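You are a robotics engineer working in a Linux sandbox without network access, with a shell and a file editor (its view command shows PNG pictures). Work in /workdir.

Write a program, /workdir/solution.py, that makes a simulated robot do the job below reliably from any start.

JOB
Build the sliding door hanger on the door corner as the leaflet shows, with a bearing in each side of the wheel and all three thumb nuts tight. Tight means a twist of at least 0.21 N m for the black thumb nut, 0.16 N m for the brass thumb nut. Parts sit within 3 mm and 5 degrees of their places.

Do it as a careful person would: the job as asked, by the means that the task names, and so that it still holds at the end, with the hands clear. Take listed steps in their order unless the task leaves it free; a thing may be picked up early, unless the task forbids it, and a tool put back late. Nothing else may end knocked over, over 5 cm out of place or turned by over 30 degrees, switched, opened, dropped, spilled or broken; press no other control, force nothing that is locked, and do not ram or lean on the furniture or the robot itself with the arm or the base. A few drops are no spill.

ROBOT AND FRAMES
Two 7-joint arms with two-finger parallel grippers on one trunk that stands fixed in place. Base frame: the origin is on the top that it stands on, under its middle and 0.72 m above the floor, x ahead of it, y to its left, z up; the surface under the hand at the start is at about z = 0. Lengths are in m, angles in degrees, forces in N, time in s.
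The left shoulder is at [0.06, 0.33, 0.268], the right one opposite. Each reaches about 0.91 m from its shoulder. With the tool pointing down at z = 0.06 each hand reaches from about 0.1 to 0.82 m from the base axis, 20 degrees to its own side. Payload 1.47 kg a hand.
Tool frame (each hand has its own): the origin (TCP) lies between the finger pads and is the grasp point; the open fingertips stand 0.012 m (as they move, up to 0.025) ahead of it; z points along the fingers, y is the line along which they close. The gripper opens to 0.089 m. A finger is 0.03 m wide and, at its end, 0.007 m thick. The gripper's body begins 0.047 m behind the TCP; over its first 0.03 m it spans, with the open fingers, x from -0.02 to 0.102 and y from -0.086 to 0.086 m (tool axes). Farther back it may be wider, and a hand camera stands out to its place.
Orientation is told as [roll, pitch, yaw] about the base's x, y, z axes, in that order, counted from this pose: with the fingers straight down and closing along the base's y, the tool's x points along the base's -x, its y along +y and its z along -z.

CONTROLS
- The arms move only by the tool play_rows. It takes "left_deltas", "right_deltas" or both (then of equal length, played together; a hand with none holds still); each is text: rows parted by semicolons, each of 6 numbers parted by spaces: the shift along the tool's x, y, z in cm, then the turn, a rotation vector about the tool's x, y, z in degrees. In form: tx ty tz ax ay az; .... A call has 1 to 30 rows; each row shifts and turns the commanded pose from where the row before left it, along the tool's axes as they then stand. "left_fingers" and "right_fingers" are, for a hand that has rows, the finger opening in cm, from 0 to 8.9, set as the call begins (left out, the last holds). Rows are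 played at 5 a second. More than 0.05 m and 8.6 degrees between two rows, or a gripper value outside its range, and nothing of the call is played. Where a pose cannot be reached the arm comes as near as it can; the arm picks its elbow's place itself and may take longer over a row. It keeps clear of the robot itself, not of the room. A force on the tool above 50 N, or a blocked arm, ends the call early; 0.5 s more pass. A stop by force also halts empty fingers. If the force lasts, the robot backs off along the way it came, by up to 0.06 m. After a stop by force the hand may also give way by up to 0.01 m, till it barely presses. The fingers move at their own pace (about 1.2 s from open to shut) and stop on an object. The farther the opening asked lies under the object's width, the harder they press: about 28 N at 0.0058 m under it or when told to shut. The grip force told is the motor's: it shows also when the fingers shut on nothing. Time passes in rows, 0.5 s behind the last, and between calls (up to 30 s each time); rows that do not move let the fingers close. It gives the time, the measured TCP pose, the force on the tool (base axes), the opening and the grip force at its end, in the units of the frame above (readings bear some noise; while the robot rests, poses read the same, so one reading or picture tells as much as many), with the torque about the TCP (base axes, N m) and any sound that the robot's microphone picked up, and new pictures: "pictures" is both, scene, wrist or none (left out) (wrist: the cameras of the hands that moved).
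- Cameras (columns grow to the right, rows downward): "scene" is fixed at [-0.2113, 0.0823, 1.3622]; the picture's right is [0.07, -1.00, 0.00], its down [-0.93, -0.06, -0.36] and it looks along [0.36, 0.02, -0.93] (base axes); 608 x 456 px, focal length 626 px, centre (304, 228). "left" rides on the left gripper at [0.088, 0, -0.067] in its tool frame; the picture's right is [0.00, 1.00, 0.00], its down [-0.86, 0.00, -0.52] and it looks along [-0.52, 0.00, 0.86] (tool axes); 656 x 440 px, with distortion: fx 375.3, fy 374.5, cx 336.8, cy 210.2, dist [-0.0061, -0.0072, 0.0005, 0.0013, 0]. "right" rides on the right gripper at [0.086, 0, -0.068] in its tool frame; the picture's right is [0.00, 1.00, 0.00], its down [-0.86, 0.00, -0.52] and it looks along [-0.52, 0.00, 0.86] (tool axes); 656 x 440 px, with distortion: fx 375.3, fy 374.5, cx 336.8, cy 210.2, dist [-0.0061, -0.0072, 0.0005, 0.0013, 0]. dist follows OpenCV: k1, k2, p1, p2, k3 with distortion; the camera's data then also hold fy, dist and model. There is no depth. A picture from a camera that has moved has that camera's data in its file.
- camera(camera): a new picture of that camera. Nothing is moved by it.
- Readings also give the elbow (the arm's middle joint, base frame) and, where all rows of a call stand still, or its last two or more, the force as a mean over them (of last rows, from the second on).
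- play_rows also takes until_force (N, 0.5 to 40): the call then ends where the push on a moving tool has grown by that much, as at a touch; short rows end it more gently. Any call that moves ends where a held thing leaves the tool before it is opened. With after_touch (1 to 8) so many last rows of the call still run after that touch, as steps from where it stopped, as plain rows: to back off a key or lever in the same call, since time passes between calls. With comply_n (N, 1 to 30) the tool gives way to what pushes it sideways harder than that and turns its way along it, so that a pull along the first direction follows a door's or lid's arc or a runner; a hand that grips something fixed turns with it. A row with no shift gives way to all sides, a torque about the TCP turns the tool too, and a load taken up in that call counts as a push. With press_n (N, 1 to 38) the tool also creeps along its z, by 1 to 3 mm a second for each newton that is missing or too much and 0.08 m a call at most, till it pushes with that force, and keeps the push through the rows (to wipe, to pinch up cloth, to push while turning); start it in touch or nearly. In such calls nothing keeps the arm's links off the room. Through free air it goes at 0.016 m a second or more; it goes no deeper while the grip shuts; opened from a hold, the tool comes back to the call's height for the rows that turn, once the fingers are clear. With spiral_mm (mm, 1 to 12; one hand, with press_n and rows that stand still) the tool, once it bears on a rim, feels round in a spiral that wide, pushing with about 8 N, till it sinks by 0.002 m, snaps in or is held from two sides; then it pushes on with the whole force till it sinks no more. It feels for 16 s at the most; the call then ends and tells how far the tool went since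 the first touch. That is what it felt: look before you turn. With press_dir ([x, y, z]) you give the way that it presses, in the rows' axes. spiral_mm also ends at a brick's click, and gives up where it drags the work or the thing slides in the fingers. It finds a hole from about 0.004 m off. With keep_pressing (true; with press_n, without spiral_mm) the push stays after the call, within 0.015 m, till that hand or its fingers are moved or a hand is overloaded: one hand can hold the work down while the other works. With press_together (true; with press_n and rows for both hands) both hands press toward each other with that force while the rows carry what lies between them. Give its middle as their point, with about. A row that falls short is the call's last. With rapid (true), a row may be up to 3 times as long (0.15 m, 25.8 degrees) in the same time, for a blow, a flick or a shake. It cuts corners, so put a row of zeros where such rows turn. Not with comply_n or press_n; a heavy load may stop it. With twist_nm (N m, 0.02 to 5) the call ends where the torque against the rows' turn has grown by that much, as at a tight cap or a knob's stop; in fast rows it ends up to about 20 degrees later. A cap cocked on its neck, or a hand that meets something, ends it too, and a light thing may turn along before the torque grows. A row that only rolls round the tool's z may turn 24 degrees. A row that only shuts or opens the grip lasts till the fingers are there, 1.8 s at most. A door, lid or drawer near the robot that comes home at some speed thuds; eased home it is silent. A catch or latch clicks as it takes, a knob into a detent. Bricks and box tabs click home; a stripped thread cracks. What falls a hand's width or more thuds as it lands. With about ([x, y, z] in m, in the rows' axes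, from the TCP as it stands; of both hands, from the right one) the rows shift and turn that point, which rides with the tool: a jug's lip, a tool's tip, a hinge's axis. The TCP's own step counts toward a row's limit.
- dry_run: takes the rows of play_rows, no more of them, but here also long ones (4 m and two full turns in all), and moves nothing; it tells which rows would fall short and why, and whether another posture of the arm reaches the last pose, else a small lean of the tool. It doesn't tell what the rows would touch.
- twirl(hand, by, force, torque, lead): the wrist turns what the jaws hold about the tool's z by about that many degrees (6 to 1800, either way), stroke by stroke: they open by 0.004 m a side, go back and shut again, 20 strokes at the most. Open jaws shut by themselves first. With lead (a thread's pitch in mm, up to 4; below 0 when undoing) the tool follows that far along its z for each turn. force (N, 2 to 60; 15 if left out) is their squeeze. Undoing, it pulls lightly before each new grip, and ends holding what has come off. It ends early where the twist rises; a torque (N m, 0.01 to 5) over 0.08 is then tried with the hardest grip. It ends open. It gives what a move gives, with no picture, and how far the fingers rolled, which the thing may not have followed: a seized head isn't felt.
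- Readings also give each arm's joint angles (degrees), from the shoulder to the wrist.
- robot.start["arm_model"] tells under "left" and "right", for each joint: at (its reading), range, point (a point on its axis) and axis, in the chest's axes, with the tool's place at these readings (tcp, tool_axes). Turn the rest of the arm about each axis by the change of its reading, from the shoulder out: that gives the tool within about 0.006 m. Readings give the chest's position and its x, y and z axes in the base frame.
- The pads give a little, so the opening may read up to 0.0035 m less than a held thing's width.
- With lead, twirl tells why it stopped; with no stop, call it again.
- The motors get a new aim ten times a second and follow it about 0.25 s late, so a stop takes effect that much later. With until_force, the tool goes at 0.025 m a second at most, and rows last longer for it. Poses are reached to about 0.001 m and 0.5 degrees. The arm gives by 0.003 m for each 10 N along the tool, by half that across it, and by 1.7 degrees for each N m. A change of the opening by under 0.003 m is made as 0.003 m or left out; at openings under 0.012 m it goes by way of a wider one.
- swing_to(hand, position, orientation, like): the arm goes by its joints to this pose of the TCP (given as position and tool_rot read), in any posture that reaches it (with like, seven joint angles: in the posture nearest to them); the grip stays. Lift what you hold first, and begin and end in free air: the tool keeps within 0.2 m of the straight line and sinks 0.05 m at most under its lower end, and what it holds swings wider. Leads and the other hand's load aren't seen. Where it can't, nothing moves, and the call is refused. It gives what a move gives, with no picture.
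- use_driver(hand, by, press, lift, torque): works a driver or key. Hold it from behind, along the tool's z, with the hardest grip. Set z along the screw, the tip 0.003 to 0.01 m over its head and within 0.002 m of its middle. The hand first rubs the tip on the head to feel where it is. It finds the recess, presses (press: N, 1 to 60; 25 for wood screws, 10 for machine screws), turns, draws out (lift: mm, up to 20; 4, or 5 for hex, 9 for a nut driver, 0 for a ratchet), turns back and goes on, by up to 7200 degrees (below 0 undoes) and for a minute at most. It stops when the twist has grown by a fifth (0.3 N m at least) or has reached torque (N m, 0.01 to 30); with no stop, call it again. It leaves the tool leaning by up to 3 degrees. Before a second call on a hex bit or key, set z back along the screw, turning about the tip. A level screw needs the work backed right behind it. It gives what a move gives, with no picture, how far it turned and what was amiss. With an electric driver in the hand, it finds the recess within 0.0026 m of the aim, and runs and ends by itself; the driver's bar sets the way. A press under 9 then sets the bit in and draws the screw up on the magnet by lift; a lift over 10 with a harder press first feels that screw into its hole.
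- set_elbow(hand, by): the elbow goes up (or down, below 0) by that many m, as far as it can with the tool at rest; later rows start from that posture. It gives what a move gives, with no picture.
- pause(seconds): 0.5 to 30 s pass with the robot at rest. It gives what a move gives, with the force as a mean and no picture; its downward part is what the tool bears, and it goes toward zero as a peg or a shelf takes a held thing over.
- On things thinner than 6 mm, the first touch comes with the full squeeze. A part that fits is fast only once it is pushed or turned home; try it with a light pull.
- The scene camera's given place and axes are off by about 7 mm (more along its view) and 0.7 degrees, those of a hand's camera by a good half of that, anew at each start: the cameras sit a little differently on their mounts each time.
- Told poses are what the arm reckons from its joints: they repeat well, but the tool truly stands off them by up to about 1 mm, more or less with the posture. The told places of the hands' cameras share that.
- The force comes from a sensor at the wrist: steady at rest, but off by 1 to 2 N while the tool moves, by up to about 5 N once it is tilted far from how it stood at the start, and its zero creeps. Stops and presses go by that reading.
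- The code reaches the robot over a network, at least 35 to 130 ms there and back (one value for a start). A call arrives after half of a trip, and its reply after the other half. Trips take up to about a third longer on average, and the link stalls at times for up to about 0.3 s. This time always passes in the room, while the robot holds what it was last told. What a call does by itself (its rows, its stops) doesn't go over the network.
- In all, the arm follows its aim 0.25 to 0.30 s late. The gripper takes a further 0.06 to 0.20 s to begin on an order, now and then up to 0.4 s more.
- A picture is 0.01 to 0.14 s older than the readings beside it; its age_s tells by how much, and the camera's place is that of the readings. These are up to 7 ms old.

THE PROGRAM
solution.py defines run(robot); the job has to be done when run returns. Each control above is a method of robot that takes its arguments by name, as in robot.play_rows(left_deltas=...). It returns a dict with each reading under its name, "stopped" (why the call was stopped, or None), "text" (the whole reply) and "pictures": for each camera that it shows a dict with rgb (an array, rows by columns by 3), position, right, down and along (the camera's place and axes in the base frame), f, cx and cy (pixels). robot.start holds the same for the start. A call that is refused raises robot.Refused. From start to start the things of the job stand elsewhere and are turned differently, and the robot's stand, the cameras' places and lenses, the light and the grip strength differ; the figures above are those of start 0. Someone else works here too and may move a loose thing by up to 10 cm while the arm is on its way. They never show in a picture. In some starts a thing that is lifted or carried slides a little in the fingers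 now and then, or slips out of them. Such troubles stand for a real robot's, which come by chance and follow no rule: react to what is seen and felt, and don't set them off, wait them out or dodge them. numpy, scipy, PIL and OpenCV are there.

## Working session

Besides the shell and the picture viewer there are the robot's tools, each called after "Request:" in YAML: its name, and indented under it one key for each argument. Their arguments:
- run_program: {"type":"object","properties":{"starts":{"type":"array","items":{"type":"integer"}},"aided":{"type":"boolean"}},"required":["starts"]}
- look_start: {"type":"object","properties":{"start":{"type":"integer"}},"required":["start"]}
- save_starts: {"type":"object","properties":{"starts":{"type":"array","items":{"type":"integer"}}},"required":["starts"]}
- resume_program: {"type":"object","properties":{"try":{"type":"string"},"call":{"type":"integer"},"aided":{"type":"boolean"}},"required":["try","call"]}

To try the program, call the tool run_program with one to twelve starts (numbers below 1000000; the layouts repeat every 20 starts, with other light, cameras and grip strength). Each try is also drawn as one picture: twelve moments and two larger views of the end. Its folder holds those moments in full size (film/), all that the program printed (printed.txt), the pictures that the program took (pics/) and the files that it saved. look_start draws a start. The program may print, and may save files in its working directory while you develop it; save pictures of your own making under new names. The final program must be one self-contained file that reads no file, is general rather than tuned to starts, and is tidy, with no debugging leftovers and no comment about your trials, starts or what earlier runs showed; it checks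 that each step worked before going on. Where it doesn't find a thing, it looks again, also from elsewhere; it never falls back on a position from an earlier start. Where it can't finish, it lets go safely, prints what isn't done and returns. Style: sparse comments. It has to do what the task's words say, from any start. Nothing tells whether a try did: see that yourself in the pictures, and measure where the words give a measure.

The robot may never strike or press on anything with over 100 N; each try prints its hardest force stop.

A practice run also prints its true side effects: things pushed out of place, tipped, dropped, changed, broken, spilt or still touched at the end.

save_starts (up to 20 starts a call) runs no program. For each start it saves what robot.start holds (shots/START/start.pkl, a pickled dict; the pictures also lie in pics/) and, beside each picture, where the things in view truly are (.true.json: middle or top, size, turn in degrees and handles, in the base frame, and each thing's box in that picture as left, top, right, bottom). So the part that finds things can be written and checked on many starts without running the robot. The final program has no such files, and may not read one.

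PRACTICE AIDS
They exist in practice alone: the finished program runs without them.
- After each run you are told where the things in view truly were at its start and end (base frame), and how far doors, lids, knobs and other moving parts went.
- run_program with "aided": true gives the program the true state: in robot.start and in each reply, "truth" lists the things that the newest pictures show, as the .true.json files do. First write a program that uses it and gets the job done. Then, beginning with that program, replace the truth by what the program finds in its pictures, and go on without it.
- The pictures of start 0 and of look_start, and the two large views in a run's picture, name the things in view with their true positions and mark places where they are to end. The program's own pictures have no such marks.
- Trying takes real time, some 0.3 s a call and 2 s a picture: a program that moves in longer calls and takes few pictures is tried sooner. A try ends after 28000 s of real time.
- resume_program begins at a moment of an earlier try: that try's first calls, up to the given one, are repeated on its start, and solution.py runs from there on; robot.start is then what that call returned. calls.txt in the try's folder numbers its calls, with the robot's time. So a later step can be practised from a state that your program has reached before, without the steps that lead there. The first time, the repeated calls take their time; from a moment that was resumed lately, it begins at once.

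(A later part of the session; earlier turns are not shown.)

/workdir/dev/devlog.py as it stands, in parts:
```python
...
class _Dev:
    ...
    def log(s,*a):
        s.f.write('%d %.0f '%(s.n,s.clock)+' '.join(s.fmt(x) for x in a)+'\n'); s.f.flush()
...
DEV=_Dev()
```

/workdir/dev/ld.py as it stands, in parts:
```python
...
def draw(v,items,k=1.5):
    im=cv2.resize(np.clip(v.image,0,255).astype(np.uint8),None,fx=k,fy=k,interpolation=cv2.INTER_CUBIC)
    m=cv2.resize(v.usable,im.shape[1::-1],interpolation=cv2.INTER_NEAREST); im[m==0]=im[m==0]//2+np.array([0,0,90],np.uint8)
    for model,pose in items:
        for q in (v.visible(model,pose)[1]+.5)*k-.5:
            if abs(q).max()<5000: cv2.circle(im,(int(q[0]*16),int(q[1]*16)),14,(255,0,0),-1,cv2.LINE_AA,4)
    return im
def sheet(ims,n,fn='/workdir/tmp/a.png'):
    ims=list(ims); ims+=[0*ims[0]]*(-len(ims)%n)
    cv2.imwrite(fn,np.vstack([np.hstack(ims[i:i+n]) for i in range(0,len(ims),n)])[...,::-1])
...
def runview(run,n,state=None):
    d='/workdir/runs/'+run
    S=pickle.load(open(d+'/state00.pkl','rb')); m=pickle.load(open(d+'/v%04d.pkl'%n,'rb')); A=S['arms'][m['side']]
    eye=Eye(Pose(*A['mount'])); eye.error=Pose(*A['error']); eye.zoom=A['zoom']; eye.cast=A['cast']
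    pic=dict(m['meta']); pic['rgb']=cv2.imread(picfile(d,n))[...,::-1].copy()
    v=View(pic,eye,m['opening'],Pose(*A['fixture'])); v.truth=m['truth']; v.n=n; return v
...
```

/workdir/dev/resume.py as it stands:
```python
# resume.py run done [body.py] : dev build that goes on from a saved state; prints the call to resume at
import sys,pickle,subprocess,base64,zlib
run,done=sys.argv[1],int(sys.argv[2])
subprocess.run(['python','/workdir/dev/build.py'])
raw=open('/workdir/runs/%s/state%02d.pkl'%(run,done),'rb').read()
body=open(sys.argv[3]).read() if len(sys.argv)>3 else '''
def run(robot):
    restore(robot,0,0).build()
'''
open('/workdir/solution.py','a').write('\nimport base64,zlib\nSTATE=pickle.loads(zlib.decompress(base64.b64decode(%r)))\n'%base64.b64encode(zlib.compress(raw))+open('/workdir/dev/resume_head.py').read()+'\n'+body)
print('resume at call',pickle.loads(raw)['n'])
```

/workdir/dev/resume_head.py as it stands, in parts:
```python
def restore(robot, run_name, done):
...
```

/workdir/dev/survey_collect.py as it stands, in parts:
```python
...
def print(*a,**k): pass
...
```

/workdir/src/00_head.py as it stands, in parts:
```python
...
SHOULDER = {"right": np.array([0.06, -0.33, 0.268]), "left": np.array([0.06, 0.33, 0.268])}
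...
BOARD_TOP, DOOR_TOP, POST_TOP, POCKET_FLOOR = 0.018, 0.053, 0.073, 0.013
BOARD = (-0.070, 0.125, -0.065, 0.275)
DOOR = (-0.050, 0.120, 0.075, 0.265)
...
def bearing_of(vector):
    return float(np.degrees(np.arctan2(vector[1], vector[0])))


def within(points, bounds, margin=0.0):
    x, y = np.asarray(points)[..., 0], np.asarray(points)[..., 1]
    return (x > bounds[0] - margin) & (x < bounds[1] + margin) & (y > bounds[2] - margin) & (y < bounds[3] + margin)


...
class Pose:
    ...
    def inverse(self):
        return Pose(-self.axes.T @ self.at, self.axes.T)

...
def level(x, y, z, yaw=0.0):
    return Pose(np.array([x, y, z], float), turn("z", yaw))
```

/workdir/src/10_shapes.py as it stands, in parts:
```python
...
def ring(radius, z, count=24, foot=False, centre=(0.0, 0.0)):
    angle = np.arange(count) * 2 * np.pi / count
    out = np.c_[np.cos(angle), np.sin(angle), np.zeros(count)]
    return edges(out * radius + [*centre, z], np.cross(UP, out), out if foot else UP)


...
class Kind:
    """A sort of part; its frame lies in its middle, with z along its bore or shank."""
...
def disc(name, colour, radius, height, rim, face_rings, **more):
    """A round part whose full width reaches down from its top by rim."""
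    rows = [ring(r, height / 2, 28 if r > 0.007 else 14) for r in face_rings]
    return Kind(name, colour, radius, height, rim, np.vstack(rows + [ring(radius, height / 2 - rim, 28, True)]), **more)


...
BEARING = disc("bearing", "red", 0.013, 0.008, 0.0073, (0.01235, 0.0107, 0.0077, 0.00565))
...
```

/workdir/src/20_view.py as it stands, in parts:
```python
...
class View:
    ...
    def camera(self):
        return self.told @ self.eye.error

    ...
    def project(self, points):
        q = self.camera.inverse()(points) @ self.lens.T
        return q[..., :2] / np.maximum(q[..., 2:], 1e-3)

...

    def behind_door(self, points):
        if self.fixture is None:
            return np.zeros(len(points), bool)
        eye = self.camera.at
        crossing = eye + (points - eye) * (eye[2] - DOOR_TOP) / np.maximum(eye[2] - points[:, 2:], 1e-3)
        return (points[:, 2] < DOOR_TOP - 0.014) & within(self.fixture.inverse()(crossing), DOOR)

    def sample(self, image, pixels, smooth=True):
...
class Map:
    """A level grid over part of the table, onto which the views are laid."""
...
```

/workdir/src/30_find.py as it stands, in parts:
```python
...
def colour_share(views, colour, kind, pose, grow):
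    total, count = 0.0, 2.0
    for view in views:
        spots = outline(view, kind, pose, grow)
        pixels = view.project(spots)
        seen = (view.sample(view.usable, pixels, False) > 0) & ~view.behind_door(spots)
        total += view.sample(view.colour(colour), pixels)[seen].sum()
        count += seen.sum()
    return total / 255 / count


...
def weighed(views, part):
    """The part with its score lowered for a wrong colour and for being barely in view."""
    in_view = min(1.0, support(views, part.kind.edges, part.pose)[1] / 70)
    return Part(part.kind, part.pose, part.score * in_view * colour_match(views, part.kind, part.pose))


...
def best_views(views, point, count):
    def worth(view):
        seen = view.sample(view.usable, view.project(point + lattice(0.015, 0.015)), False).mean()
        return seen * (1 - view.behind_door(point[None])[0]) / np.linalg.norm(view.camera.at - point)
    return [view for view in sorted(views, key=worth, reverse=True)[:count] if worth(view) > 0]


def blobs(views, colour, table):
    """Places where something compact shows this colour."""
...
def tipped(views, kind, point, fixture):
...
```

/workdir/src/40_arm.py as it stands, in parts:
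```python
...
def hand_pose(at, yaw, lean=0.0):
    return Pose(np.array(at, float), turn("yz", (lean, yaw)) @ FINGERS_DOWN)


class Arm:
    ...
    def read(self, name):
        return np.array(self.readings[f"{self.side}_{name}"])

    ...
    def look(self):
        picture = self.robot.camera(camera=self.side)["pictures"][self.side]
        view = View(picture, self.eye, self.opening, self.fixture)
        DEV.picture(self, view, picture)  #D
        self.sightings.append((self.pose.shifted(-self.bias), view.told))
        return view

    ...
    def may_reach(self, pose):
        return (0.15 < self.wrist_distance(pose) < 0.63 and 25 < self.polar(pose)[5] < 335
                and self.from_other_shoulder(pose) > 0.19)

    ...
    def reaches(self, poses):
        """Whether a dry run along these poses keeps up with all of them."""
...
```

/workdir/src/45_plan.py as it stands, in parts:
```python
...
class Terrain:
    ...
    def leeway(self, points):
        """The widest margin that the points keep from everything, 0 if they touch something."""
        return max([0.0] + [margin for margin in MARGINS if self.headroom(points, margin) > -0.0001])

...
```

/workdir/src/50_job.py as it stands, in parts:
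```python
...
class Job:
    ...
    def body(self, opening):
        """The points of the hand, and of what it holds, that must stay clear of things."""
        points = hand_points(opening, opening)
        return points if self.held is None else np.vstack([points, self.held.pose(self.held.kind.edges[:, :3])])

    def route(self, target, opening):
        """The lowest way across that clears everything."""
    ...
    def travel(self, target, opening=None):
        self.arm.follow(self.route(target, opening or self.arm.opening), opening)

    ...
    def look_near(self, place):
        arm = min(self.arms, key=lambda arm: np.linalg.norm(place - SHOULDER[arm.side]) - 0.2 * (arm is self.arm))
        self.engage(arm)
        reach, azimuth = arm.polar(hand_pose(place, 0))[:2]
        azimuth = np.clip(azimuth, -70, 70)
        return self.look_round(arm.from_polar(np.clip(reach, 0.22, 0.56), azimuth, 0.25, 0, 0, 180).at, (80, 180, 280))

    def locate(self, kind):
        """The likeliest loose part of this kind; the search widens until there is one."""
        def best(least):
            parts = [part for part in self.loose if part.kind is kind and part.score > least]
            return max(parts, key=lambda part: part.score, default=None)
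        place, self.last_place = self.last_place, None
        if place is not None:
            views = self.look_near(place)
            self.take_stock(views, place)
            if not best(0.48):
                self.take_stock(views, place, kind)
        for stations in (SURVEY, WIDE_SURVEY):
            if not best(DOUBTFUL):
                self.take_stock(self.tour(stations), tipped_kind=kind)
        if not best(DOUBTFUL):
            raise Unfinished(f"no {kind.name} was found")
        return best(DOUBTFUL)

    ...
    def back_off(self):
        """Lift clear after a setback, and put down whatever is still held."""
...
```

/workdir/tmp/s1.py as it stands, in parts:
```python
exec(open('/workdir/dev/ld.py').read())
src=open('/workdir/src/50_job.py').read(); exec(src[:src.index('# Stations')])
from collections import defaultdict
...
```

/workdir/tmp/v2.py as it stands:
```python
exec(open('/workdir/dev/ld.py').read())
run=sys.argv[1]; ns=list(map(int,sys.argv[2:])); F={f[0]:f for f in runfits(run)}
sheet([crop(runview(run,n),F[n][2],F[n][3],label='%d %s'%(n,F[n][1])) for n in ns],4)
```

```bash
cd /workdir && grep -v " cmd \| entry \| dry " runs/021_start157/log.txt | awk '$1>125 && $1<262' | cut -c1-220; grep " cmd " runs/021_start157/log.txt | awk '$1>132 && $1<162' | cut -c1-130
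```

```text
127 217 grasp wheel [0.3947 -0.3245 0.0102] right 180 0 0.0720 cost 7.5 [0, 0]
129 220 confirm wheel v129 score 0.74 moved [-0.5, 0.4, 0.2] tilt 0.0 err [ 0.2 -0.1 -0.6] tilt 0
131 222 confirm wheel v131 score 0.64 moved [0.0, 0.0, 0.1] tilt 0.0 err [ 0.2 -0.1 -0.5] tilt 0
136 232 held wheel v136 score 0.18 moved [0.1, -0.0, -0.0] tilt 0.1 err [ 0.2 -0.2  7.1] tilt 0
138 234 held wheel v138 score 0.18 moved [0.1, -0.0, 0.0] tilt 0.3 err [0.3 0.2 7.5] tilt 0
142 246 lower wheel short 0.0067 off [-0.0002 0.0003]
143 247 lower wheel short 0.0067 off [0.0000 0.0004]
147 268 lower wheel short 0.0067 off [0.0003 -0.0004]
152 290 lower wheel short 0.0067 off [-0.0005 -0.0001]
155 309 SETBACK wheel it sticks above its seat
158 314 SETBACK wheel stopped in row 8 (right hand): the held thing left the tool; the commanded pose is now the measured one
164 327 seated wheel v164 score 0.06 moved [-0.2, -0.0, 1.6] tilt 0.0 err [  6.7 133.9  22.1] tilt 0
166 329 seated wheel v166 score 0.04 moved [-0.0, 0.1, -0.3] tilt 0.0 err [  6.9 134.   20.2] tilt 0
168 332 seated wheel v168 score 0.02 moved [0.3, -0.0, 0.0] tilt 0.0 err [  7.2 133.9  20.5] tilt 0
170 337 seated wheel v170 score 0.03 moved [-0.2, 0.1, 0.8] tilt 0.0 err [  6.7 134.   21.3] tilt 0
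170 337 SETBACK wheel it is not seen at its place
176 344 stock [('wheel', [0.395, -0.31, 0.011], 0, 0.74), ('bearing', [0.495, -0.294, 0.004], 0, 0.73), ('strap', [0.274, -0.158, 0.02], 1, 0.67), ('spacer', [0.539, -0.204, 0.005], 0, 0.49), ('spacer', [0.296, -0.076, 0
177 344 grasp wheel [0.3952 -0.3099 0.0107] right 180 0 0.0720 cost 7.5 [0, 0]
179 352 confirm wheel v179 score 0.74 moved [-0.1, 0.3, -0.0] tilt 0.0 err [ 1.1 -0.5 -0.3] tilt 0
181 354 confirm wheel v181 score 0.66 moved [-0.2, 0.1, 0.1] tilt 0.0 err [ 0.9 -0.5 -0.2] tilt 0
186 363 held wheel v186 score 0.67 moved [-0.4, 0.1, -0.0] tilt 0.3 err [0.7 0.3 0. ] tilt 0
188 366 held wheel v188 score 0.67 moved [-0.0, 0.0, -0.0] tilt 0.1 err [-0.2  0.3 -0.4] tilt 0
192 378 lower wheel short -0.0005 off [0.0000 0.0004]
195 382 seated wheel v195 score 0.54 moved [0.2, 0.3, -1.0] tilt 0.0 err [ 0.2  0.3 -0.5] tilt 0
195 382 DONE 3 wheel real 584
197 383 grasp bearing [0.4953 -0.2944 0.0040] right 240 0 0.0400 cost 9.1 [0, 0]
199 387 confirm bearing v199 score 0.86 moved [-0.2, 0.1, 0.1] tilt 0.0 err [ 1.1 -0.3  0.1] tilt 0
201 388 confirm bearing v201 score 0.78 moved [0.0, -0.0, 0.3] tilt 0.0 err [ 1.1 -0.4  0.5] tilt 0
206 396 held bearing v206 score 0.87 moved [0.1, 0.1, -0.1] tilt 0.1 err [ 1.3 -0.7 -0. ] tilt 0
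208 400 held bearing v208 score 0.86 moved [0.1, -0.0, -0.1] tilt 0.3 err [ 0.5 -0.1  0.8] tilt 0
212 412 lower bearing short 0.0003 off [0.0002 0.0002]
215 415 seated bearing v215 score 0.58 moved [0.4, 0.3, 0.4] tilt 0.0 err [1.3 0.2 0.4] tilt 0
215 415 DONE 4 bearing real 623
218 420 grasp spacer [0.5386 -0.2045 0.0051] left 350 -15 0.0320 cost 211.5 [0, 0]
221 432 confirm spacer v221 score 0.46 moved [-1.5, 0.6, 0.0] tilt 0.0 err [-1.   0.1  0.1] tilt 0
223 433 confirm spacer v223 score 0.38 moved [0.4, 0.3, 0.0] tilt 0.0 err [-0.6  0.4  0.1] tilt 0
223 433 SETBACK spacer it is not where it was seen
233 453 stock [('spacer', [0.539, -0.205, 0.005], 0, 0.81), ('spacer', [0.286, -0.066, 0.005], 0, 0.34)]
236 462 grasp spacer [0.5387 -0.2045 0.0049] left 350 -15 0.0320 cost 181.5 [0, 0]
239 473 confirm spacer v239 score 0.44 moved [-1.5, 0.6, 0.0] tilt 0.0 err [-0.8  0.  -0.1] tilt 0
241 474 confirm spacer v241 score 0.38 moved [0.5, 0.1, 0.0] tilt 0.0 err [-0.3  0.2 -0.1] tilt 0
241 474 SETBACK spacer it is not where it was seen
251 493 stock [('spacer', [0.539, -0.204, 0.005], 0, 0.76), ('spacer', [0.287, -0.067, 0.005], 0, 0.36), ('spacer', [0.297, -0.075, 0.017], 0, 0.35)]
254 502 grasp spacer [0.5387 -0.2044 0.0052] left 350 -15 0.0250 cost 191.5 [0, 0]
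257 512 confirm spacer v257 score 0.46 moved [-1.5, 0.5, 0.0] tilt 0.0 err [-0.8  0.   0.2] tilt 0
259 513 confirm spacer v259 score 0.36 moved [-0.1, 0.1, -0.0] tilt 0.0 err [-0.9  0.1  0.2] tilt 0
259 513 SETBACK spacer it is not where it was seen
133 227  cmd r play_rows {'right_deltas': 15, 'until_force': 4} [0.3942 -0.3239 0.0250] [-0.1, 0.0, -179.8] F [0.2, 0.9, 0.0] o 0.
134 230  cmd r play_rows {'right_deltas': 2, 'right_fingers': 5.0} [0.3942 -0.3239 0.0251] [-0.1, 0.0, 179.7] F [0.1, 0.5, 0.2] o 
135 232  cmd r play_rows {'right_deltas': 8} [0.3939 -0.3243 0.0829] [-0.1, 0.0, 179.7] F [0.3, 0.8, -0.7] o 0.0575 26.8 j [-2, -1
137 234  cmd r play_rows {'right_deltas': 7} [0.4002 -0.1750 0.1151] [-0.4, 0.0, -179.8] F [0.1, 0.8, -0.5] o 0.0575 27.0 j [8, -8
139 238  cmd r play_rows {'right_deltas': 14} [0.4001 -0.1752 0.1024] [-0.4, 0.0, -179.9] F [0.3, 0.7, -0.3] o 0.0575 26.1 j [8, -
140 241  cmd r play_rows {'right_deltas': 13, 'until_force': 3} [0.4005 -0.1750 0.0915] [-0.4, -0.1, -179.9] F [0.3, 0.8, -0.2] o 
141 244  cmd r play_rows {'right_deltas': 12, 'until_force': 5} [0.4005 -0.1749 0.0569] [-0.4, 0.0, -179.8] F [0.3, 0.6, -0.2] o 0
142 246  cmd r play_rows {'right_deltas': 14, 'until_force': 4} [0.4005 -0.1750 0.0528] [-0.4, 0.0, -179.9] F [0.3, 0.9, 0.7] o 0.
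143 247  cmd r play_rows {'right_deltas': 11, 'until_force': 7} [0.4007 -0.1749 0.0528] [-0.4, 0.0, -179.8] F [0.1, 0.6, 0.9] o 0.
144 264  cmd r play_rows {'right_deltas': 2, 'press_n': 9, 'spiral_mm': 1.5, 'press_dir': 1} [0.4013 -0.1753 0.0528] [-0.2, 0.2, -
145 265  cmd r play_rows {'right_deltas': 2} [0.4000 -0.1756 0.0529] [-0.3, 0.3, -179.7] F [1.7, 1.9, -0.1] o 0.0575 26.6 j [8, 2,
146 266  cmd r play_rows {'right_deltas': 2} [0.4005 -0.1758 0.0528] [-0.3, 0.1, -179.7] F [-0.1, 1.7, 0.6] o 0.0575 25.9 j [8, 2,
147 268  cmd r play_rows {'right_deltas': 12, 'until_force': 10} [0.4009 -0.1757 0.0528] [-0.3, 0.2, -179.7] F [0.2, 1.1, 0.6] o 0
148 285  cmd r play_rows {'right_deltas': 2, 'press_n': 12, 'spiral_mm': 1.5, 'press_dir': 1} [0.4010 -0.1759 0.0526] [-0.5, 0.5, 
149 286  cmd r play_rows {'right_deltas': 2} [0.3997 -0.1758 0.0528] [-0.2, 0.5, -179.9] F [2.5, 2.7, 0.9] o 0.0575 26.1 j [8, 1, 
150 287  cmd r play_rows {'right_deltas': 2} [0.3995 -0.1756 0.0532] [-0.1, 0.5, -179.9] F [2.2, 2.2, -0.3] o 0.0575 26.5 j [8, 1,
151 288  cmd r play_rows {'right_deltas': 2} [0.3997 -0.1755 0.0529] [0.0, 0.3, -179.9] F [0.9, 1.1, 0.4] o 0.0575 26.3 j [8, 2, 1
152 290  cmd r play_rows {'right_deltas': 14, 'until_force': 14} [0.4000 -0.1752 0.0528] [0.0, 0.3, -179.9] F [0.7, 0.8, 0.8] o 0.
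153 307  cmd r play_rows {'right_deltas': 2, 'press_n': 16, 'spiral_mm': 1.5, 'press_dir': 1} [0.4002 -0.1756 0.0525] [-0.1, 0.4, 
154 308  cmd r play_rows {'right_deltas': 2} [0.3995 -0.1760 0.0525] [-0.2, 0.4, -179.9] F [2.5, 2.2, 1.9] o 0.0575 26.3 j [8, 1, 
155 309  cmd r play_rows {'right_deltas': 2} [0.3996 -0.1758 0.0526] [-0.1, 0.1, -179.9] F [0.9, 1.7, 0.6] o 0.0575 26.3 j [8, 2, 
156 311  cmd r play_rows {'right_deltas': 4} [0.3984 -0.1762 0.1354] [-0.1, 0.1, -179.9] F [0.4, 0.8, -0.6] o 0.0575 26.2 j [9, -1
158 314  cmd r play_rows {'right_deltas': 10} [0.4001 -0.3202 0.0719] [-0.3, -0.2, -180.0] F [0.2, 0.9, 0.2] o 0.0500 0.2000 j [-1
159 315  cmd r play_rows {'right_deltas': 4} [0.4001 -0.3203 0.1348] [-0.3, -0.1, -180.0] F [0.0, 0.5, -0.2] o 0.0500 0.0000 j [0,
160 318  cmd r play_rows {'right_deltas': 7, 'right_fingers': 1.4000000000000001} [0.4011 -0.1749 0.1142] [0.0, -0.1, -179.9] F [0
161 324  cmd r play_rows {'right_deltas': 26, 'until_force': 6} [0.4013 -0.1751 0.0617] [0.0, -0.2, -180.0] F [0.4, 0.7, 0.2] o 0.
```

```bash
cd /workdir && python tmp/v2.py 021_start157 221 223 136 138 && grep "leaflet\|survey" runs/021_start157/log.txt | cut -c1-120; awk '$1>215 && $1<222' runs/021_start157/log.txt | cut -c1-230; python - <<'E'
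exec(open('/workdir/dev/ld.py').read())
a=cv2.imread('/workdir/tmp/a.png')
v=runview('021_start157',221); w=runview('021_start157',223)
b=np.hstack([draw(v,[],1),draw(w,[],1)])[...,::-1]
b=cv2.resize(b,(a.shape[1],440))
cv2.imwrite('/workdir/tmp/a.png',np.vstack([a,b]))
E
```

```text
69 110 survey right fixture [0.4009 -0.1751 0.0000] 0.09 eye [-0.0037 0.0000 -0.0070] zoom 0.0013 bias [0.0003 -0.0002 0
69 110 survey left fixture [0.3999 -0.1746 0.0000] 0.10 eye [0.0012 0.0030 -0.0034] zoom 0.0023 bias [-0.0004 0.0002 0.0
69 110 leaflet [0.5742 -0.1521 0.0000] 0.0038
216 419  cmd r play_rows {'right_deltas': 14} [0.3868 -0.5596 0.2497] [0.1, 0.0, 144.9] F [0.1, 0.9, -0.4] o 0.0359 0.0000 j [-11, -15, -22, 128, -6, 66, 5]  
217 420  cmd r swing_to {'position': 1, 'orientation': 1, 'like': 1} [0.3882 -0.5596 0.2494] [0.2, -0.1, 144.9] F [-0.1, 0.5, -0.2] o 0.0357 0.0000 j [-34, -14, -1, 128, 0, 66, 0]  
218 420 dry left [0.5386 -0.2045 0.0366] [0.0000 -15.0 38.2] every row is in reach
218 420 grasp spacer [0.5386 -0.2045 0.0051] left 350 -15 0.0320 cost 211.5 [0, 0]
219 429  cmd l play_rows {'left_deltas': 30, 'left_fingers': 3.2} [0.5744 -0.0874 0.2279] [-0.2, -13.3, 17.2] F [0.2, 0.0, 0.3] o 0.0319 0.2000 j [20, 38, 35, 71, -35, 73, -105]  
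220 432  cmd l play_rows {'left_deltas': 11, 'left_fingers': 3.2} [0.5151 -0.2010 0.1160] [-0.1, -14.9, -9.9] F [0.1, 0.3, 0.1] o 0.0319 0.0000 j [28, 51, 38, 73, -46, 59, -115]  
221 432 confirm spacer v221 score 0.46 moved [-1.5, 0.6, 0.0] tilt 0.0 err [-1.   0.1  0.1] tilt 0
```

View /workdir/tmp/a.png

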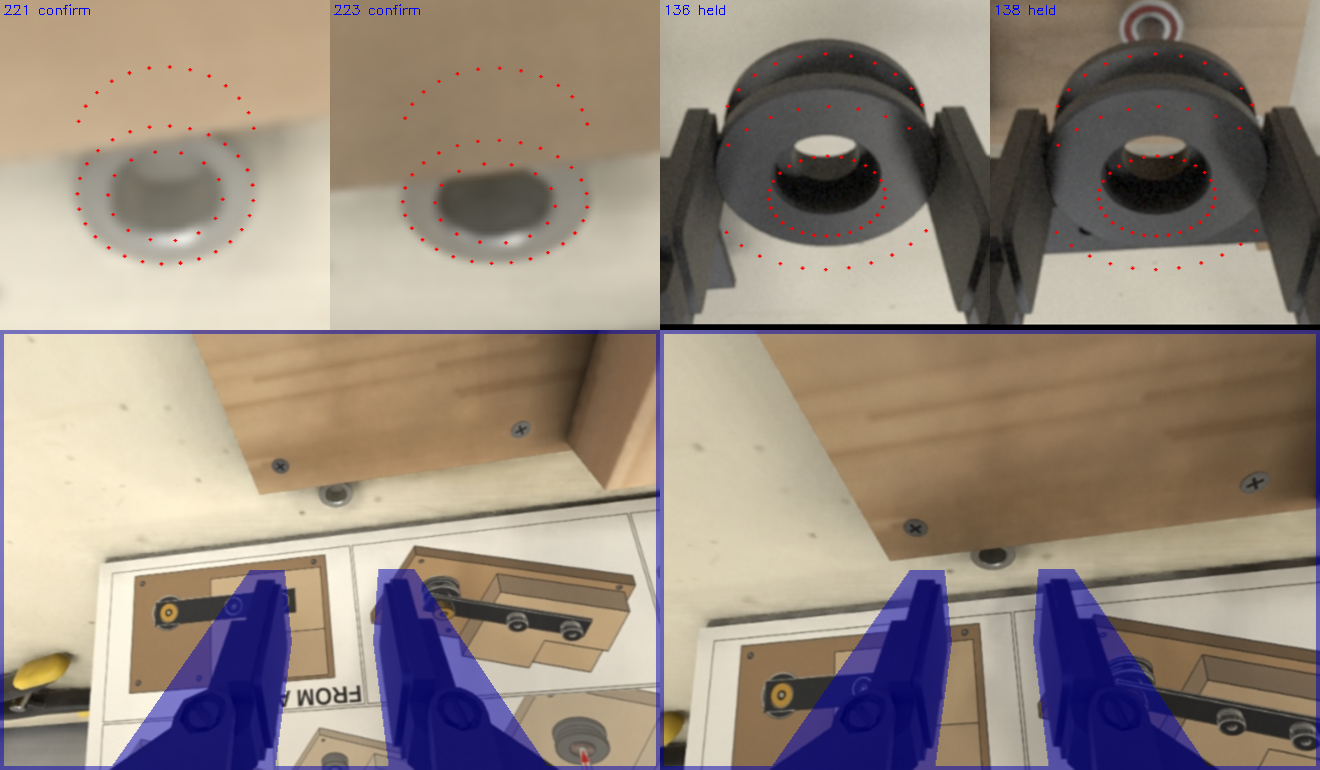

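```bash
cd /workdir && grep -v " cmd \| entry \| dry " runs/021_start149/log.txt | awk '$1>165' | cut -c1-260 | head -8;  grep -v " cmd \| entry \| dry " runs/021_start159/log.txt | awk '$1>95 && $1<135' | cut -c1-260; ls runs/021_start149/v01[7-8]*.pkl runs/021_start159/v01[0-3]*.pkl | xargs -n1 basename | tr '\n' ' '
```

```text
170 311 held bearing v170 score 0.86 moved [-0.3, 0.1, -0.1] tilt 0.2 err [-1.4  0.1  0.4] tilt 0
171 314 SETBACK bearing stopped in row 7 (right hand): the held thing left the tool; the commanded pose is now the measured one
178 323 stock [('strap', [0.212, -0.064, 0.02], 1, 0.7), ('spacer', [0.49, -0.277, 0.005], 0, 0.68), ('spacer', [0.233, 0.021, 0.017], 0, 0.38)]
178 323 stock [('strap', [0.212, -0.064, 0.02], 1, 0.7), ('spacer', [0.49, -0.277, 0.005], 0, 0.68), ('spacer', [0.233, 0.021, 0.017], 0, 0.38)]
225 402 stock [('black thumb nut', [0.167, 0.143, 0.006], 0, 0.82), ('black thumb nut', [0.155, 0.349, 0.006], 0, 0.81), ('brass thumb nut', [0.487, 0.306, 0.006], 0, 0.79), ('brass washer', [0.303, 0.211, 0.024], 0, 0.75), ('spacer', [0.49, -0.277, 0.005], 0,
309 581 stock [('black thumb nut', [0.154, 0.349, 0.006], 0, 0.81), ('brass thumb nut', [0.487, 0.306, 0.006], 0, 0.79), ('brass washer', [0.303, 0.21, 0.024], 0, 0.78), ('spacer', [0.49, -0.277, 0.005], 0, 0.75), ('black washer', [0.299, 0.33, 0.023], 0, 0.72
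100 182 held bearing v100 score 0.88 moved [-0.2, 0.0, -0.1] tilt 0.1 err [-1.3  0.4  0.5] tilt 0
101 185 SETBACK bearing stopped in row 12 (right hand): the held thing left the tool; the commanded pose is now the measured one
108 194 stock [('spacer', [0.366, -0.185, 0.005], 0, 0.85), ('bearing', [0.407, -0.17, 0.004], 0, 0.82), ('black thumb nut', [0.574, 0.02, 0.006], 0, 0.74), ('strap', [0.222, 0.028, 0.02], 1, 0.73), ('bearing', [0.273, -0.241, 0.004], 0, 0.72), ('wheel', [0.59
109 194 grasp bearing [0.4071 -0.1696 0.0040] right 120 0 0.0400 cost 18.8 [0, 0]
111 206 confirm bearing v111 score 0.93 moved [-0.4, 0.3, 0.1] tilt 0.0 err [-0.4  0.8  0.1] tilt 0
113 207 confirm bearing v113 score 0.84 moved [0.0, 0.1, 0.3] tilt 0.0 err [-0.3  0.9  0.4] tilt 0
117 216 SETBACK bearing stopped in row 8 (right hand): the held thing left the tool; the commanded pose is now the measured one
124 224 stock [('spacer', [0.366, -0.185, 0.005], 0, 0.8), ('bearing', [0.272, -0.241, 0.004], 0, 0.75), ('strap', [0.222, 0.028, 0.02], 1, 0.71), ('black thumb nut', [0.574, 0.021, 0.006], 0, 0.69), ('wheel', [0.599, -0.262, 0.011], 0, 0.53)]
125 224 grasp bearing [0.2725 -0.2406 0.0041] right 200 0 0.0400 cost 25.9 [0, 0]
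127 233 confirm bearing v127 score 0.84 moved [-0.3, -0.0, 0.1] tilt 0.0 err [-0.8  0.4  0.1] tilt 0
129 234 confirm bearing v129 score 0.72 moved [-0.5, 0.1, 0.2] tilt 0.0 err [-1.3  0.5  0.4] tilt 0
134 242 held bearing v134 score 0.89 moved [-0.4, 0.0, -0.1] tilt 0.0 err [-1.4 -0.  -0. ] tilt 0
v0170.pkl v0174.pkl v0176.pkl v0178.pkl v0181.pkl v0183.pkl v0185.pkl v0187.pkl v0189.pkl v0100.pkl v0104.pkl v0106.pkl v0108.pkl v0111.pkl v0113.pkl v0120.pkl v0122.pkl v0124.pkl v0127.pkl v0129.pkl v0134.pkl v0136.pkl 
```

```bash
cd /workdir && cat > tmp/e1.py <<'E'
exec(open('/workdir/dev/ld.py').read())
ims=[]
for run,ns,at in (('021_start149',(174,176,178),(0.365,-0.196,0.013)),('021_start159',(120,122,124),(0.398,-0.176,0.013))):
    for n in ns:
        v=runview(run,n); t=[t for t in v.truth if 'bearing' in t['name']]
        print(n,[(np.round(x['centre'],3).tolist(),x['tilt'],x['yaw']) for x in t])
        c=v.project(np.array(at)); k=3.5; M=np.array([[k,0,160-k*c[0]],[0,k,160-k*c[1]]])
        ims.append(cv2.warpAffine(np.clip(v.image,0,255).astype(np.uint8),M,(320,320),flags=cv2.INTER_CUBIC))
sheet(ims,3)
E
python tmp/e1.py
```

```text
174 [([0.351, -0.125, 0.024], 0, -103.0), ([0.365, -0.196, 0.013], 90, -1.0)]
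176 [([0.351, -0.125, 0.024], 0, -103.0), ([0.365, -0.196, 0.013], 90, -1.0)]
178 [([0.351, -0.125, 0.024], 0, -103.0), ([0.365, -0.196, 0.013], 90, -1.0)]
120 [([0.398, -0.176, 0.013], 90, -55.0), ([0.273, -0.241, 0.004], 0, 6.0)]
122 [([0.398, -0.176, 0.013], 90, -55.0), ([0.273, -0.241, 0.004], 0, 6.0)]
124 [([0.398, -0.176, 0.013], 90, -55.0), ([0.273, -0.241, 0.004], 0, 6.0)]
```

View /workdir/tmp/a.png

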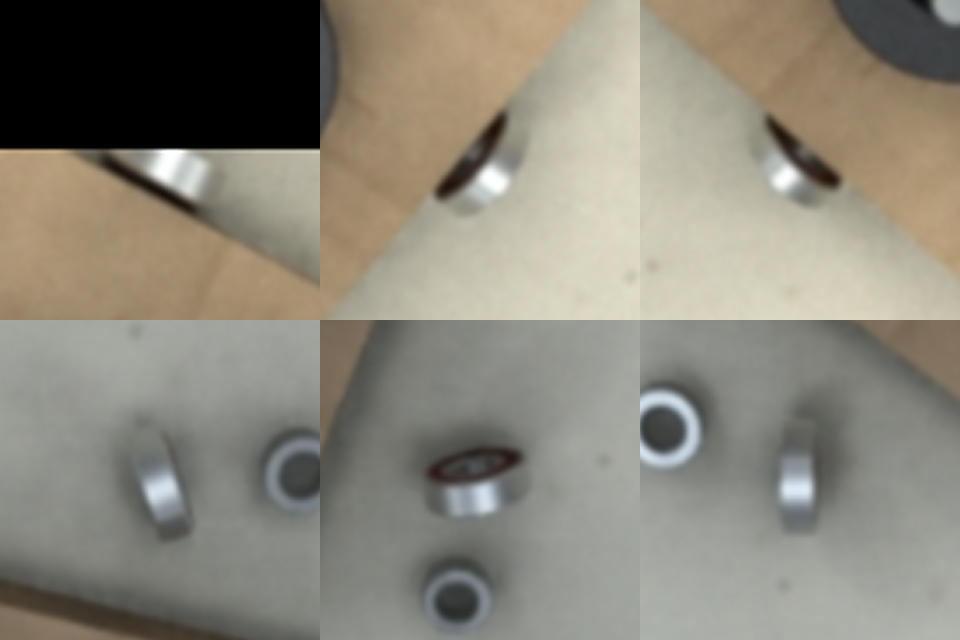

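```bash
cd /workdir && cat dev/resume_head.py; cat dev/build.py; cat tmp/t5.py; cat dev/par.sh; sed -n 168,174p runs/021_start149/calls.txt | cut -c1-100
```

```text
def restore(robot, run_name, done):
    import pickle
    S = STATE
    robot = DEV.wrap(robot)
    job = Job(robot)
    for a in job.arms:
        A = S['arms'][a.side]
        a.eye.mount, a.eye.error, a.eye.zoom, a.eye.cast, a.bias, a.fixture = Pose(*A['mount']), Pose(*A['error']), A['zoom'], A['cast'], A['bias'], Pose(*A['fixture'])
        if a.side == S['arm']: job.arm = a
    job.fixture, job.leaflet = Pose(*S['fixture']), Pose(*S['leaflet'])
    shape = Map().xy.shape[:2]
    job.wood = np.unpackbits(S['wood'])[:shape[0] * shape[1]].reshape(shape).astype(bool)
    job.loose = [Part({k.name: k for k in KINDS}[n], Pose(*p), s) for n, p, s in S['loose']]
    job.done = list(STEPS[:S['done']])
    DEV.done(job, None)
    import shutil; shutil.copy('state%02d.pkl' % len(job.done), 'state00.pkl') if job.done else None
    return job
import glob,sys,re
final='final' in sys.argv
fs=sorted(glob.glob('/workdir/src/*.py'))
src=[open(f).read() for f in fs]
if not final: src.insert(1,open('/workdir/dev/devlog.py').read()+'\n\n')
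s=''.join(src)
if final: s=''.join(l for l in s.splitlines(True) if not l.rstrip().endswith('#D'))
compile(s,'solution.py','exec')
open('/workdir/solution.py','w').write(s); print(len(s.splitlines()),'lines')
exec(open('/workdir/dev/ld.py').read())
for s in map(int,sys.argv[1:]):
    vs,f,L=prep(s); t0=time.time(); P=find_parts(vs,Map(),f)
    T=[t for t in truths(s) if t['name'] in NAMES]; line=''
    for t in sorted(T,key=lambda t:t['name']):
        k=NAMES[t['name']]
        near=[p for p in P if np.linalg.norm(p.pose.at-t['centre'])<0.005 and p.kind is k]
        line+=' %s %s'%(k.name[:3]+k.name.split()[-1][0], '%d'%(near[0].score*100)+('(%.1f)'%wrap(near[0].pose.yaw-t['yaw']-90,60 if k is BOLT else 360) if k in(BOLT,STRAP) else '') if near else 'MISS')
        if near: P.remove(near[0])
    print(s,line,'| F',[(p.kind.name,int(p.score*100),np.round(p.pose.at,2).tolist()) for p in P[:1]],len(P),round(time.time()-t0))
#!/bin/bash
# par.sh script args... : split args over two processes
s=$1; shift; a=("$@"); n=${#a[@]}; h=$(((n+1)/2))
OMP_NUM_THREADS=1 OPENBLAS_NUM_THREADS=1 python $s ${a[@]:0:$h} > /workdir/tmp/o1.txt 2>&1 &
OMP_NUM_THREADS=1 OPENBLAS_NUM_THREADS=1 python $s ${a[@]:$h} > /workdir/tmp/o2.txt 2>&1; wait; cat /workdir/tmp/o1.txt /workdir/tmp/o2.txt
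168 309.2 s play_rows
169 311.4 s play_rows
170 311.5 s camera
171 313.8 s play_rows
172 314.9 s play_rows
173 319.1 s play_rows
174 319.2 s camera
```

```bash
cd /workdir && cp -r src src_bak_021 && python - <<'E'
import re
def sub(fn,a,b,n=1):
    s=open(fn).read(); assert a in s,(fn,a); open(fn,'w').write(s.replace(a,b) if n==0 else s.replace(a,b,n))
sub('src/10_shapes.py','''    rows = [ring(r, height / 2, 28 if r > 0.007 else 14) for r in face_rings]
    return Kind(name, colour, radius, height, rim, np.vstack(rows + [ring(radius, height / 2 - rim, 28, True)]), **more)
''','''    top = np.vstack([ring(r, height / 2, 28 if r > 0.007 else 14) for r in face_rings])
    underside, top_from_aside = top * [1, 1, -1, 1, 1, 1, 1, 1, -1, 1], ring(radius, height / 2, 28, True)
    underside[:28, 2], top_from_aside[:, 8] = height / 2 - rim, -1.0
    rows = np.vstack([top, ring(radius, height / 2 - rim, 28, True), underside, top_from_aside])
    return Kind(name, colour, radius, height, rim, rows, **more)
''')
sub('src/20_view.py','''    def behind_door(self, points):
        if self.fixture is None:
            return np.zeros(len(points), bool)
        eye = self.camera.at
        crossing = eye + (points - eye) * (eye[2] - DOOR_TOP) / np.maximum(eye[2] - points[:, 2:], 1e-3)
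        return (points[:, 2] < DOOR_TOP - 0.014) & within(self.fixture.inverse()(crossing), DOOR)
''','''    def behind_fixture(self, points):
        hidden, eye = np.zeros(len(points), bool), self.camera.at
        for bounds, top, depth in ((DOOR, DOOR_TOP, 0.014), (BOARD, BOARD_TOP, 0.006)) if self.fixture else ():
            crossing = eye + (points - eye) * (eye[2] - top) / np.maximum(eye[2] - points[:, 2:], 1e-3)
            hidden |= (points[:, 2] < top - depth) & within(self.fixture.inverse()(crossing), bounds)
        return hidden
''')
for f in ('src/20_view.py','src/30_find.py'): sub(f,'behind_door','behind_fixture',0)
sub('src/50_job.py','''    def locate(self, kind):''','''    def look_slantwise(self, place):
        """Views from all sides, which also show a part that stands on its edge."""
        arm, terrain, views = self.arm, self.terrain(), []
        for wrist in range(315, 44, -45):
            pose = hand_pose([*place[:2], 0.16], bearing_of(place - SHOULDER[arm.side]) + wrist) @ level(0.07, 0, 0)
            if (arm.may_reach(pose) and terrain.leeway(pose(self.body(0.089))) >= 0.016
                    and arm.reaches(self.route(pose, 0.089))):
                self.travel(pose, 0.089)
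                views.append(arm.look())
        return views

    def locate(self, kind):''')
E
cat > tmp/b1.py <<'E'
def run(robot):
    job=restore(robot,0,0)
    place=job.arm.pose.at*[1,1,0]
    job.back_off()
    job.look_near(place); DEV.log('slant')
    job.look_slantwise(place)
E
python dev/resume.py 021_start149 3 tmp/b1.py
```

```text
1540 lines
resume at call 159
```

Request:
resume_program:
  try: "021_start149"
  call: 171
  aided: true

```text
start 149: the program ran to its end; ended at 346 s after 30 calls; force stops 0; side effects: none; picture: runs/022_start149/film.png
truly, at the start (base frame, m): axle bolt middle [0.099, -0.22, 0.03], turned -177.0 degrees; ball bearing middle [0.508, -0.11, 0.004], turned 70.0 degrees; ball bearing middle [0.366, -0.274, 0.004], turned -5.0 degrees; grooved wheel middle [0.316, -0.393, 0.011], turned -106.0 degrees; steel spacer middle [0.49, -0.277, 0.005], turned -30.0 degrees; hanger strap middle [0.213, -0.064, 0.021], turned -83.0 degrees; black washer middle [0.298, 0.331, 0.024], turned -88.0 degrees; black washer middle [0.3, 0.271, 0.024], turned -88.0 degrees; brass washer middle [0.302, 0.211, 0.024], turned -88.0 degrees; black thumb nut middle [0.166, 0.143, 0.006], turned -172.0 degrees; black thumb nut middle [0.154, 0.349, 0.006], turned -23.0 degrees; brass thumb nut middle [0.486, 0.307, 0.006], turned 75.0 degrees; leaflet middle [0.651, 0.002, 0.133], turned -91.0 degrees; strap rest middle [0.213, -0.064, 0.009], turned -83.0 degrees; washer board middle [0.34, 0.272, 0.014], turned -88.0 degrees
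truly, at the end (base frame, m): axle bolt middle [0.35, -0.125, 0.044], turned 90.0 degrees; ball bearing middle [0.351, -0.125, 0.024], turned -103.0 degrees; ball bearing middle [0.365, -0.196, 0.013], turned -1.0 degrees; grooved wheel middle [0.351, -0.125, 0.031], turned -96.0 degrees; steel spacer middle [0.49, -0.277, 0.005], turned -30.0 degrees; hanger strap middle [0.213, -0.064, 0.021], turned -83.0 degrees; black washer middle [0.298, 0.331, 0.024], turned -88.0 degrees; black washer middle [0.3, 0.271, 0.024], turned -88.0 degrees; brass washer middle [0.302, 0.211, 0.024], turned -88.0 degrees; black thumb nut middle [0.166, 0.143, 0.006], turned -172.0 degrees; black thumb nut middle [0.154, 0.349, 0.006], turned -23.0 degrees; brass thumb nut middle [0.486, 0.307, 0.006], turned 75.0 degrees; strap rest middle [0.213, -0.064, 0.009], turned -83.0 degrees; leaflet middle [0.651, 0.002, 0.133], turned -91.0 degrees; washer board middle [0.34, 0.272, 0.014], turned -88.0 degrees; tape measure middle [0.68, 0.45, 0.033], turned -101.0 degrees
```

```bash
cd /workdir && python dev/resume.py 021_start159 1 tmp/b1.py
```

```text
1540 lines
resume at call 90
```

Request:
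resume_program:
  try: "021_start159"
  call: 117
  aided: true

```text
start 159: the program ran to its end; ended at 247 s after 30 calls; force stops 0; side effects: none; picture: runs/023_start159/film.png
truly, at the start (base frame, m): axle bolt middle [0.337, -0.339, 0.03], turned 113.0 degrees; ball bearing middle [0.289, -0.392, 0.004], turned -112.0 degrees; ball bearing middle [0.273, -0.241, 0.004], turned 6.0 degrees; grooved wheel middle [0.599, -0.262, 0.011], turned 90.0 degrees; steel spacer middle [0.366, -0.185, 0.005], turned 41.0 degrees; hanger strap middle [0.223, 0.028, 0.021], turned -87.0 degrees; black washer middle [0.336, 0.389, 0.024], turned -90.0 degrees; black washer middle [0.335, 0.329, 0.024], turned -90.0 degrees; brass washer middle [0.335, 0.269, 0.024], turned -90.0 degrees; black thumb nut middle [0.176, 0.326, 0.006], turned 103.0 degrees; black thumb nut middle [0.574, 0.02, 0.006], turned 121.0 degrees; brass thumb nut middle [0.516, 0.478, 0.006], turned 162.0 degrees; washer board middle [0.375, 0.329, 0.014], turned -90.0 degrees; strap rest middle [0.223, 0.027, 0.009], turned -87.0 degrees; leaflet middle [0.714, 0.056, 0.133], turned -90.0 degrees
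truly, at the end (base frame, m): axle bolt middle [0.4, -0.075, 0.044], turned 152.0 degrees; ball bearing middle [0.398, -0.176, 0.013], turned -55.0 degrees; ball bearing middle [0.273, -0.241, 0.004], turned 6.0 degrees; grooved wheel middle [0.599, -0.262, 0.011], turned 90.0 degrees; steel spacer middle [0.366, -0.185, 0.005], turned 41.0 degrees; hanger strap middle [0.223, 0.028, 0.021], turned -87.0 degrees; black washer middle [0.336, 0.389, 0.024], turned -90.0 degrees; black washer middle [0.335, 0.329, 0.024], turned -90.0 degrees; brass washer middle [0.335, 0.269, 0.024], turned -90.0 degrees; black thumb nut middle [0.176, 0.326, 0.006], turned 103.0 degrees; black thumb nut middle [0.574, 0.02, 0.006], turned 121.0 degrees; brass thumb nut middle [0.516, 0.478, 0.006], turned 162.0 degrees; washer board middle [0.375, 0.329, 0.014], turned -90.0 degrees; strap rest middle [0.223, 0.027, 0.009], turned -87.0 degrees; tape measure middle [0.73, 0.5, 0.033], turned -101.0 degrees; leaflet middle [0.714, 0.056, 0.133], turned -90.0 degrees
```

```bash
cd /workdir && cat > tmp/e1.py <<'E'
exec(open('/workdir/dev/ld.py').read())
ims=[]
for run,at in (('022_start149',(0.365,-0.196,0.013)),('023_start159',(0.398,-0.176,0.013))):
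    ns=sorted(int(f[-8:-4]) for f in glob.glob('/workdir/runs/%s/v*.pkl'%run)); print(ns)
    for n in (ns[3:]+ns[:3])[:7]:
        v=runview(run,n)
        c=v.project(np.array(at)); k=2.2; M=np.array([[k,0,90-k*c[0]],[0,k,90-k*c[1]]])
        ims.append(cv2.warpAffine(np.clip(v.image,0,255).astype(np.uint8),M,(180,180),flags=cv2.INTER_CUBIC))
    vs=[runview(run,n) for n in ns]; T=Map(at[0]-.24,at[0]+.24,at[1]-.24,at[1]+.24)
    for col in ('red','steel'):
        B=blobs(vs,col,T); print(col,len(B),[(i,np.round((b-at)*1e3).tolist()) for i,b in enumerate(B) if np.linalg.norm((b-at)[:2])<0.03])
    near=best_views(vs,np.array(at),5); print([v.n for v in near])
    t0=time.time(); p=tipped(near,BEARING,np.array(at)+[.004,-.003,0],vs[0].fixture); print(time.time()-t0,p.pose.at*1e3,p.pose.axes[:,2],p.score,weighed(near,p).score)
sheet(ims,7)
E
python tmp/e1.py
```

```text
[5, 7, 9, 12, 15, 18, 21, 24, 27, 30]
red 0 []
steel 44 [(16, [2.0, -2.0, -5.0])]
[27, 30, 24, 21, 12]
0.6770768165588379 [ 364.32 -196.25   12.86] [-0.02 -1.    0.  ] 0.5791256815330731 0.17125251642094574
[5, 7, 9, 12, 15, 18, 21, 24, 27, 30]
red 1 []
steel 50 [(5, [2.0, 2.0, -5.0])]
[30, 12, 27, 15, 24]
0.7125654220581055 [ 397.57 -175.37   13.  ] [-0.82 -0.57 -0.01] 0.6264837900639172 0.2456218275021617
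```

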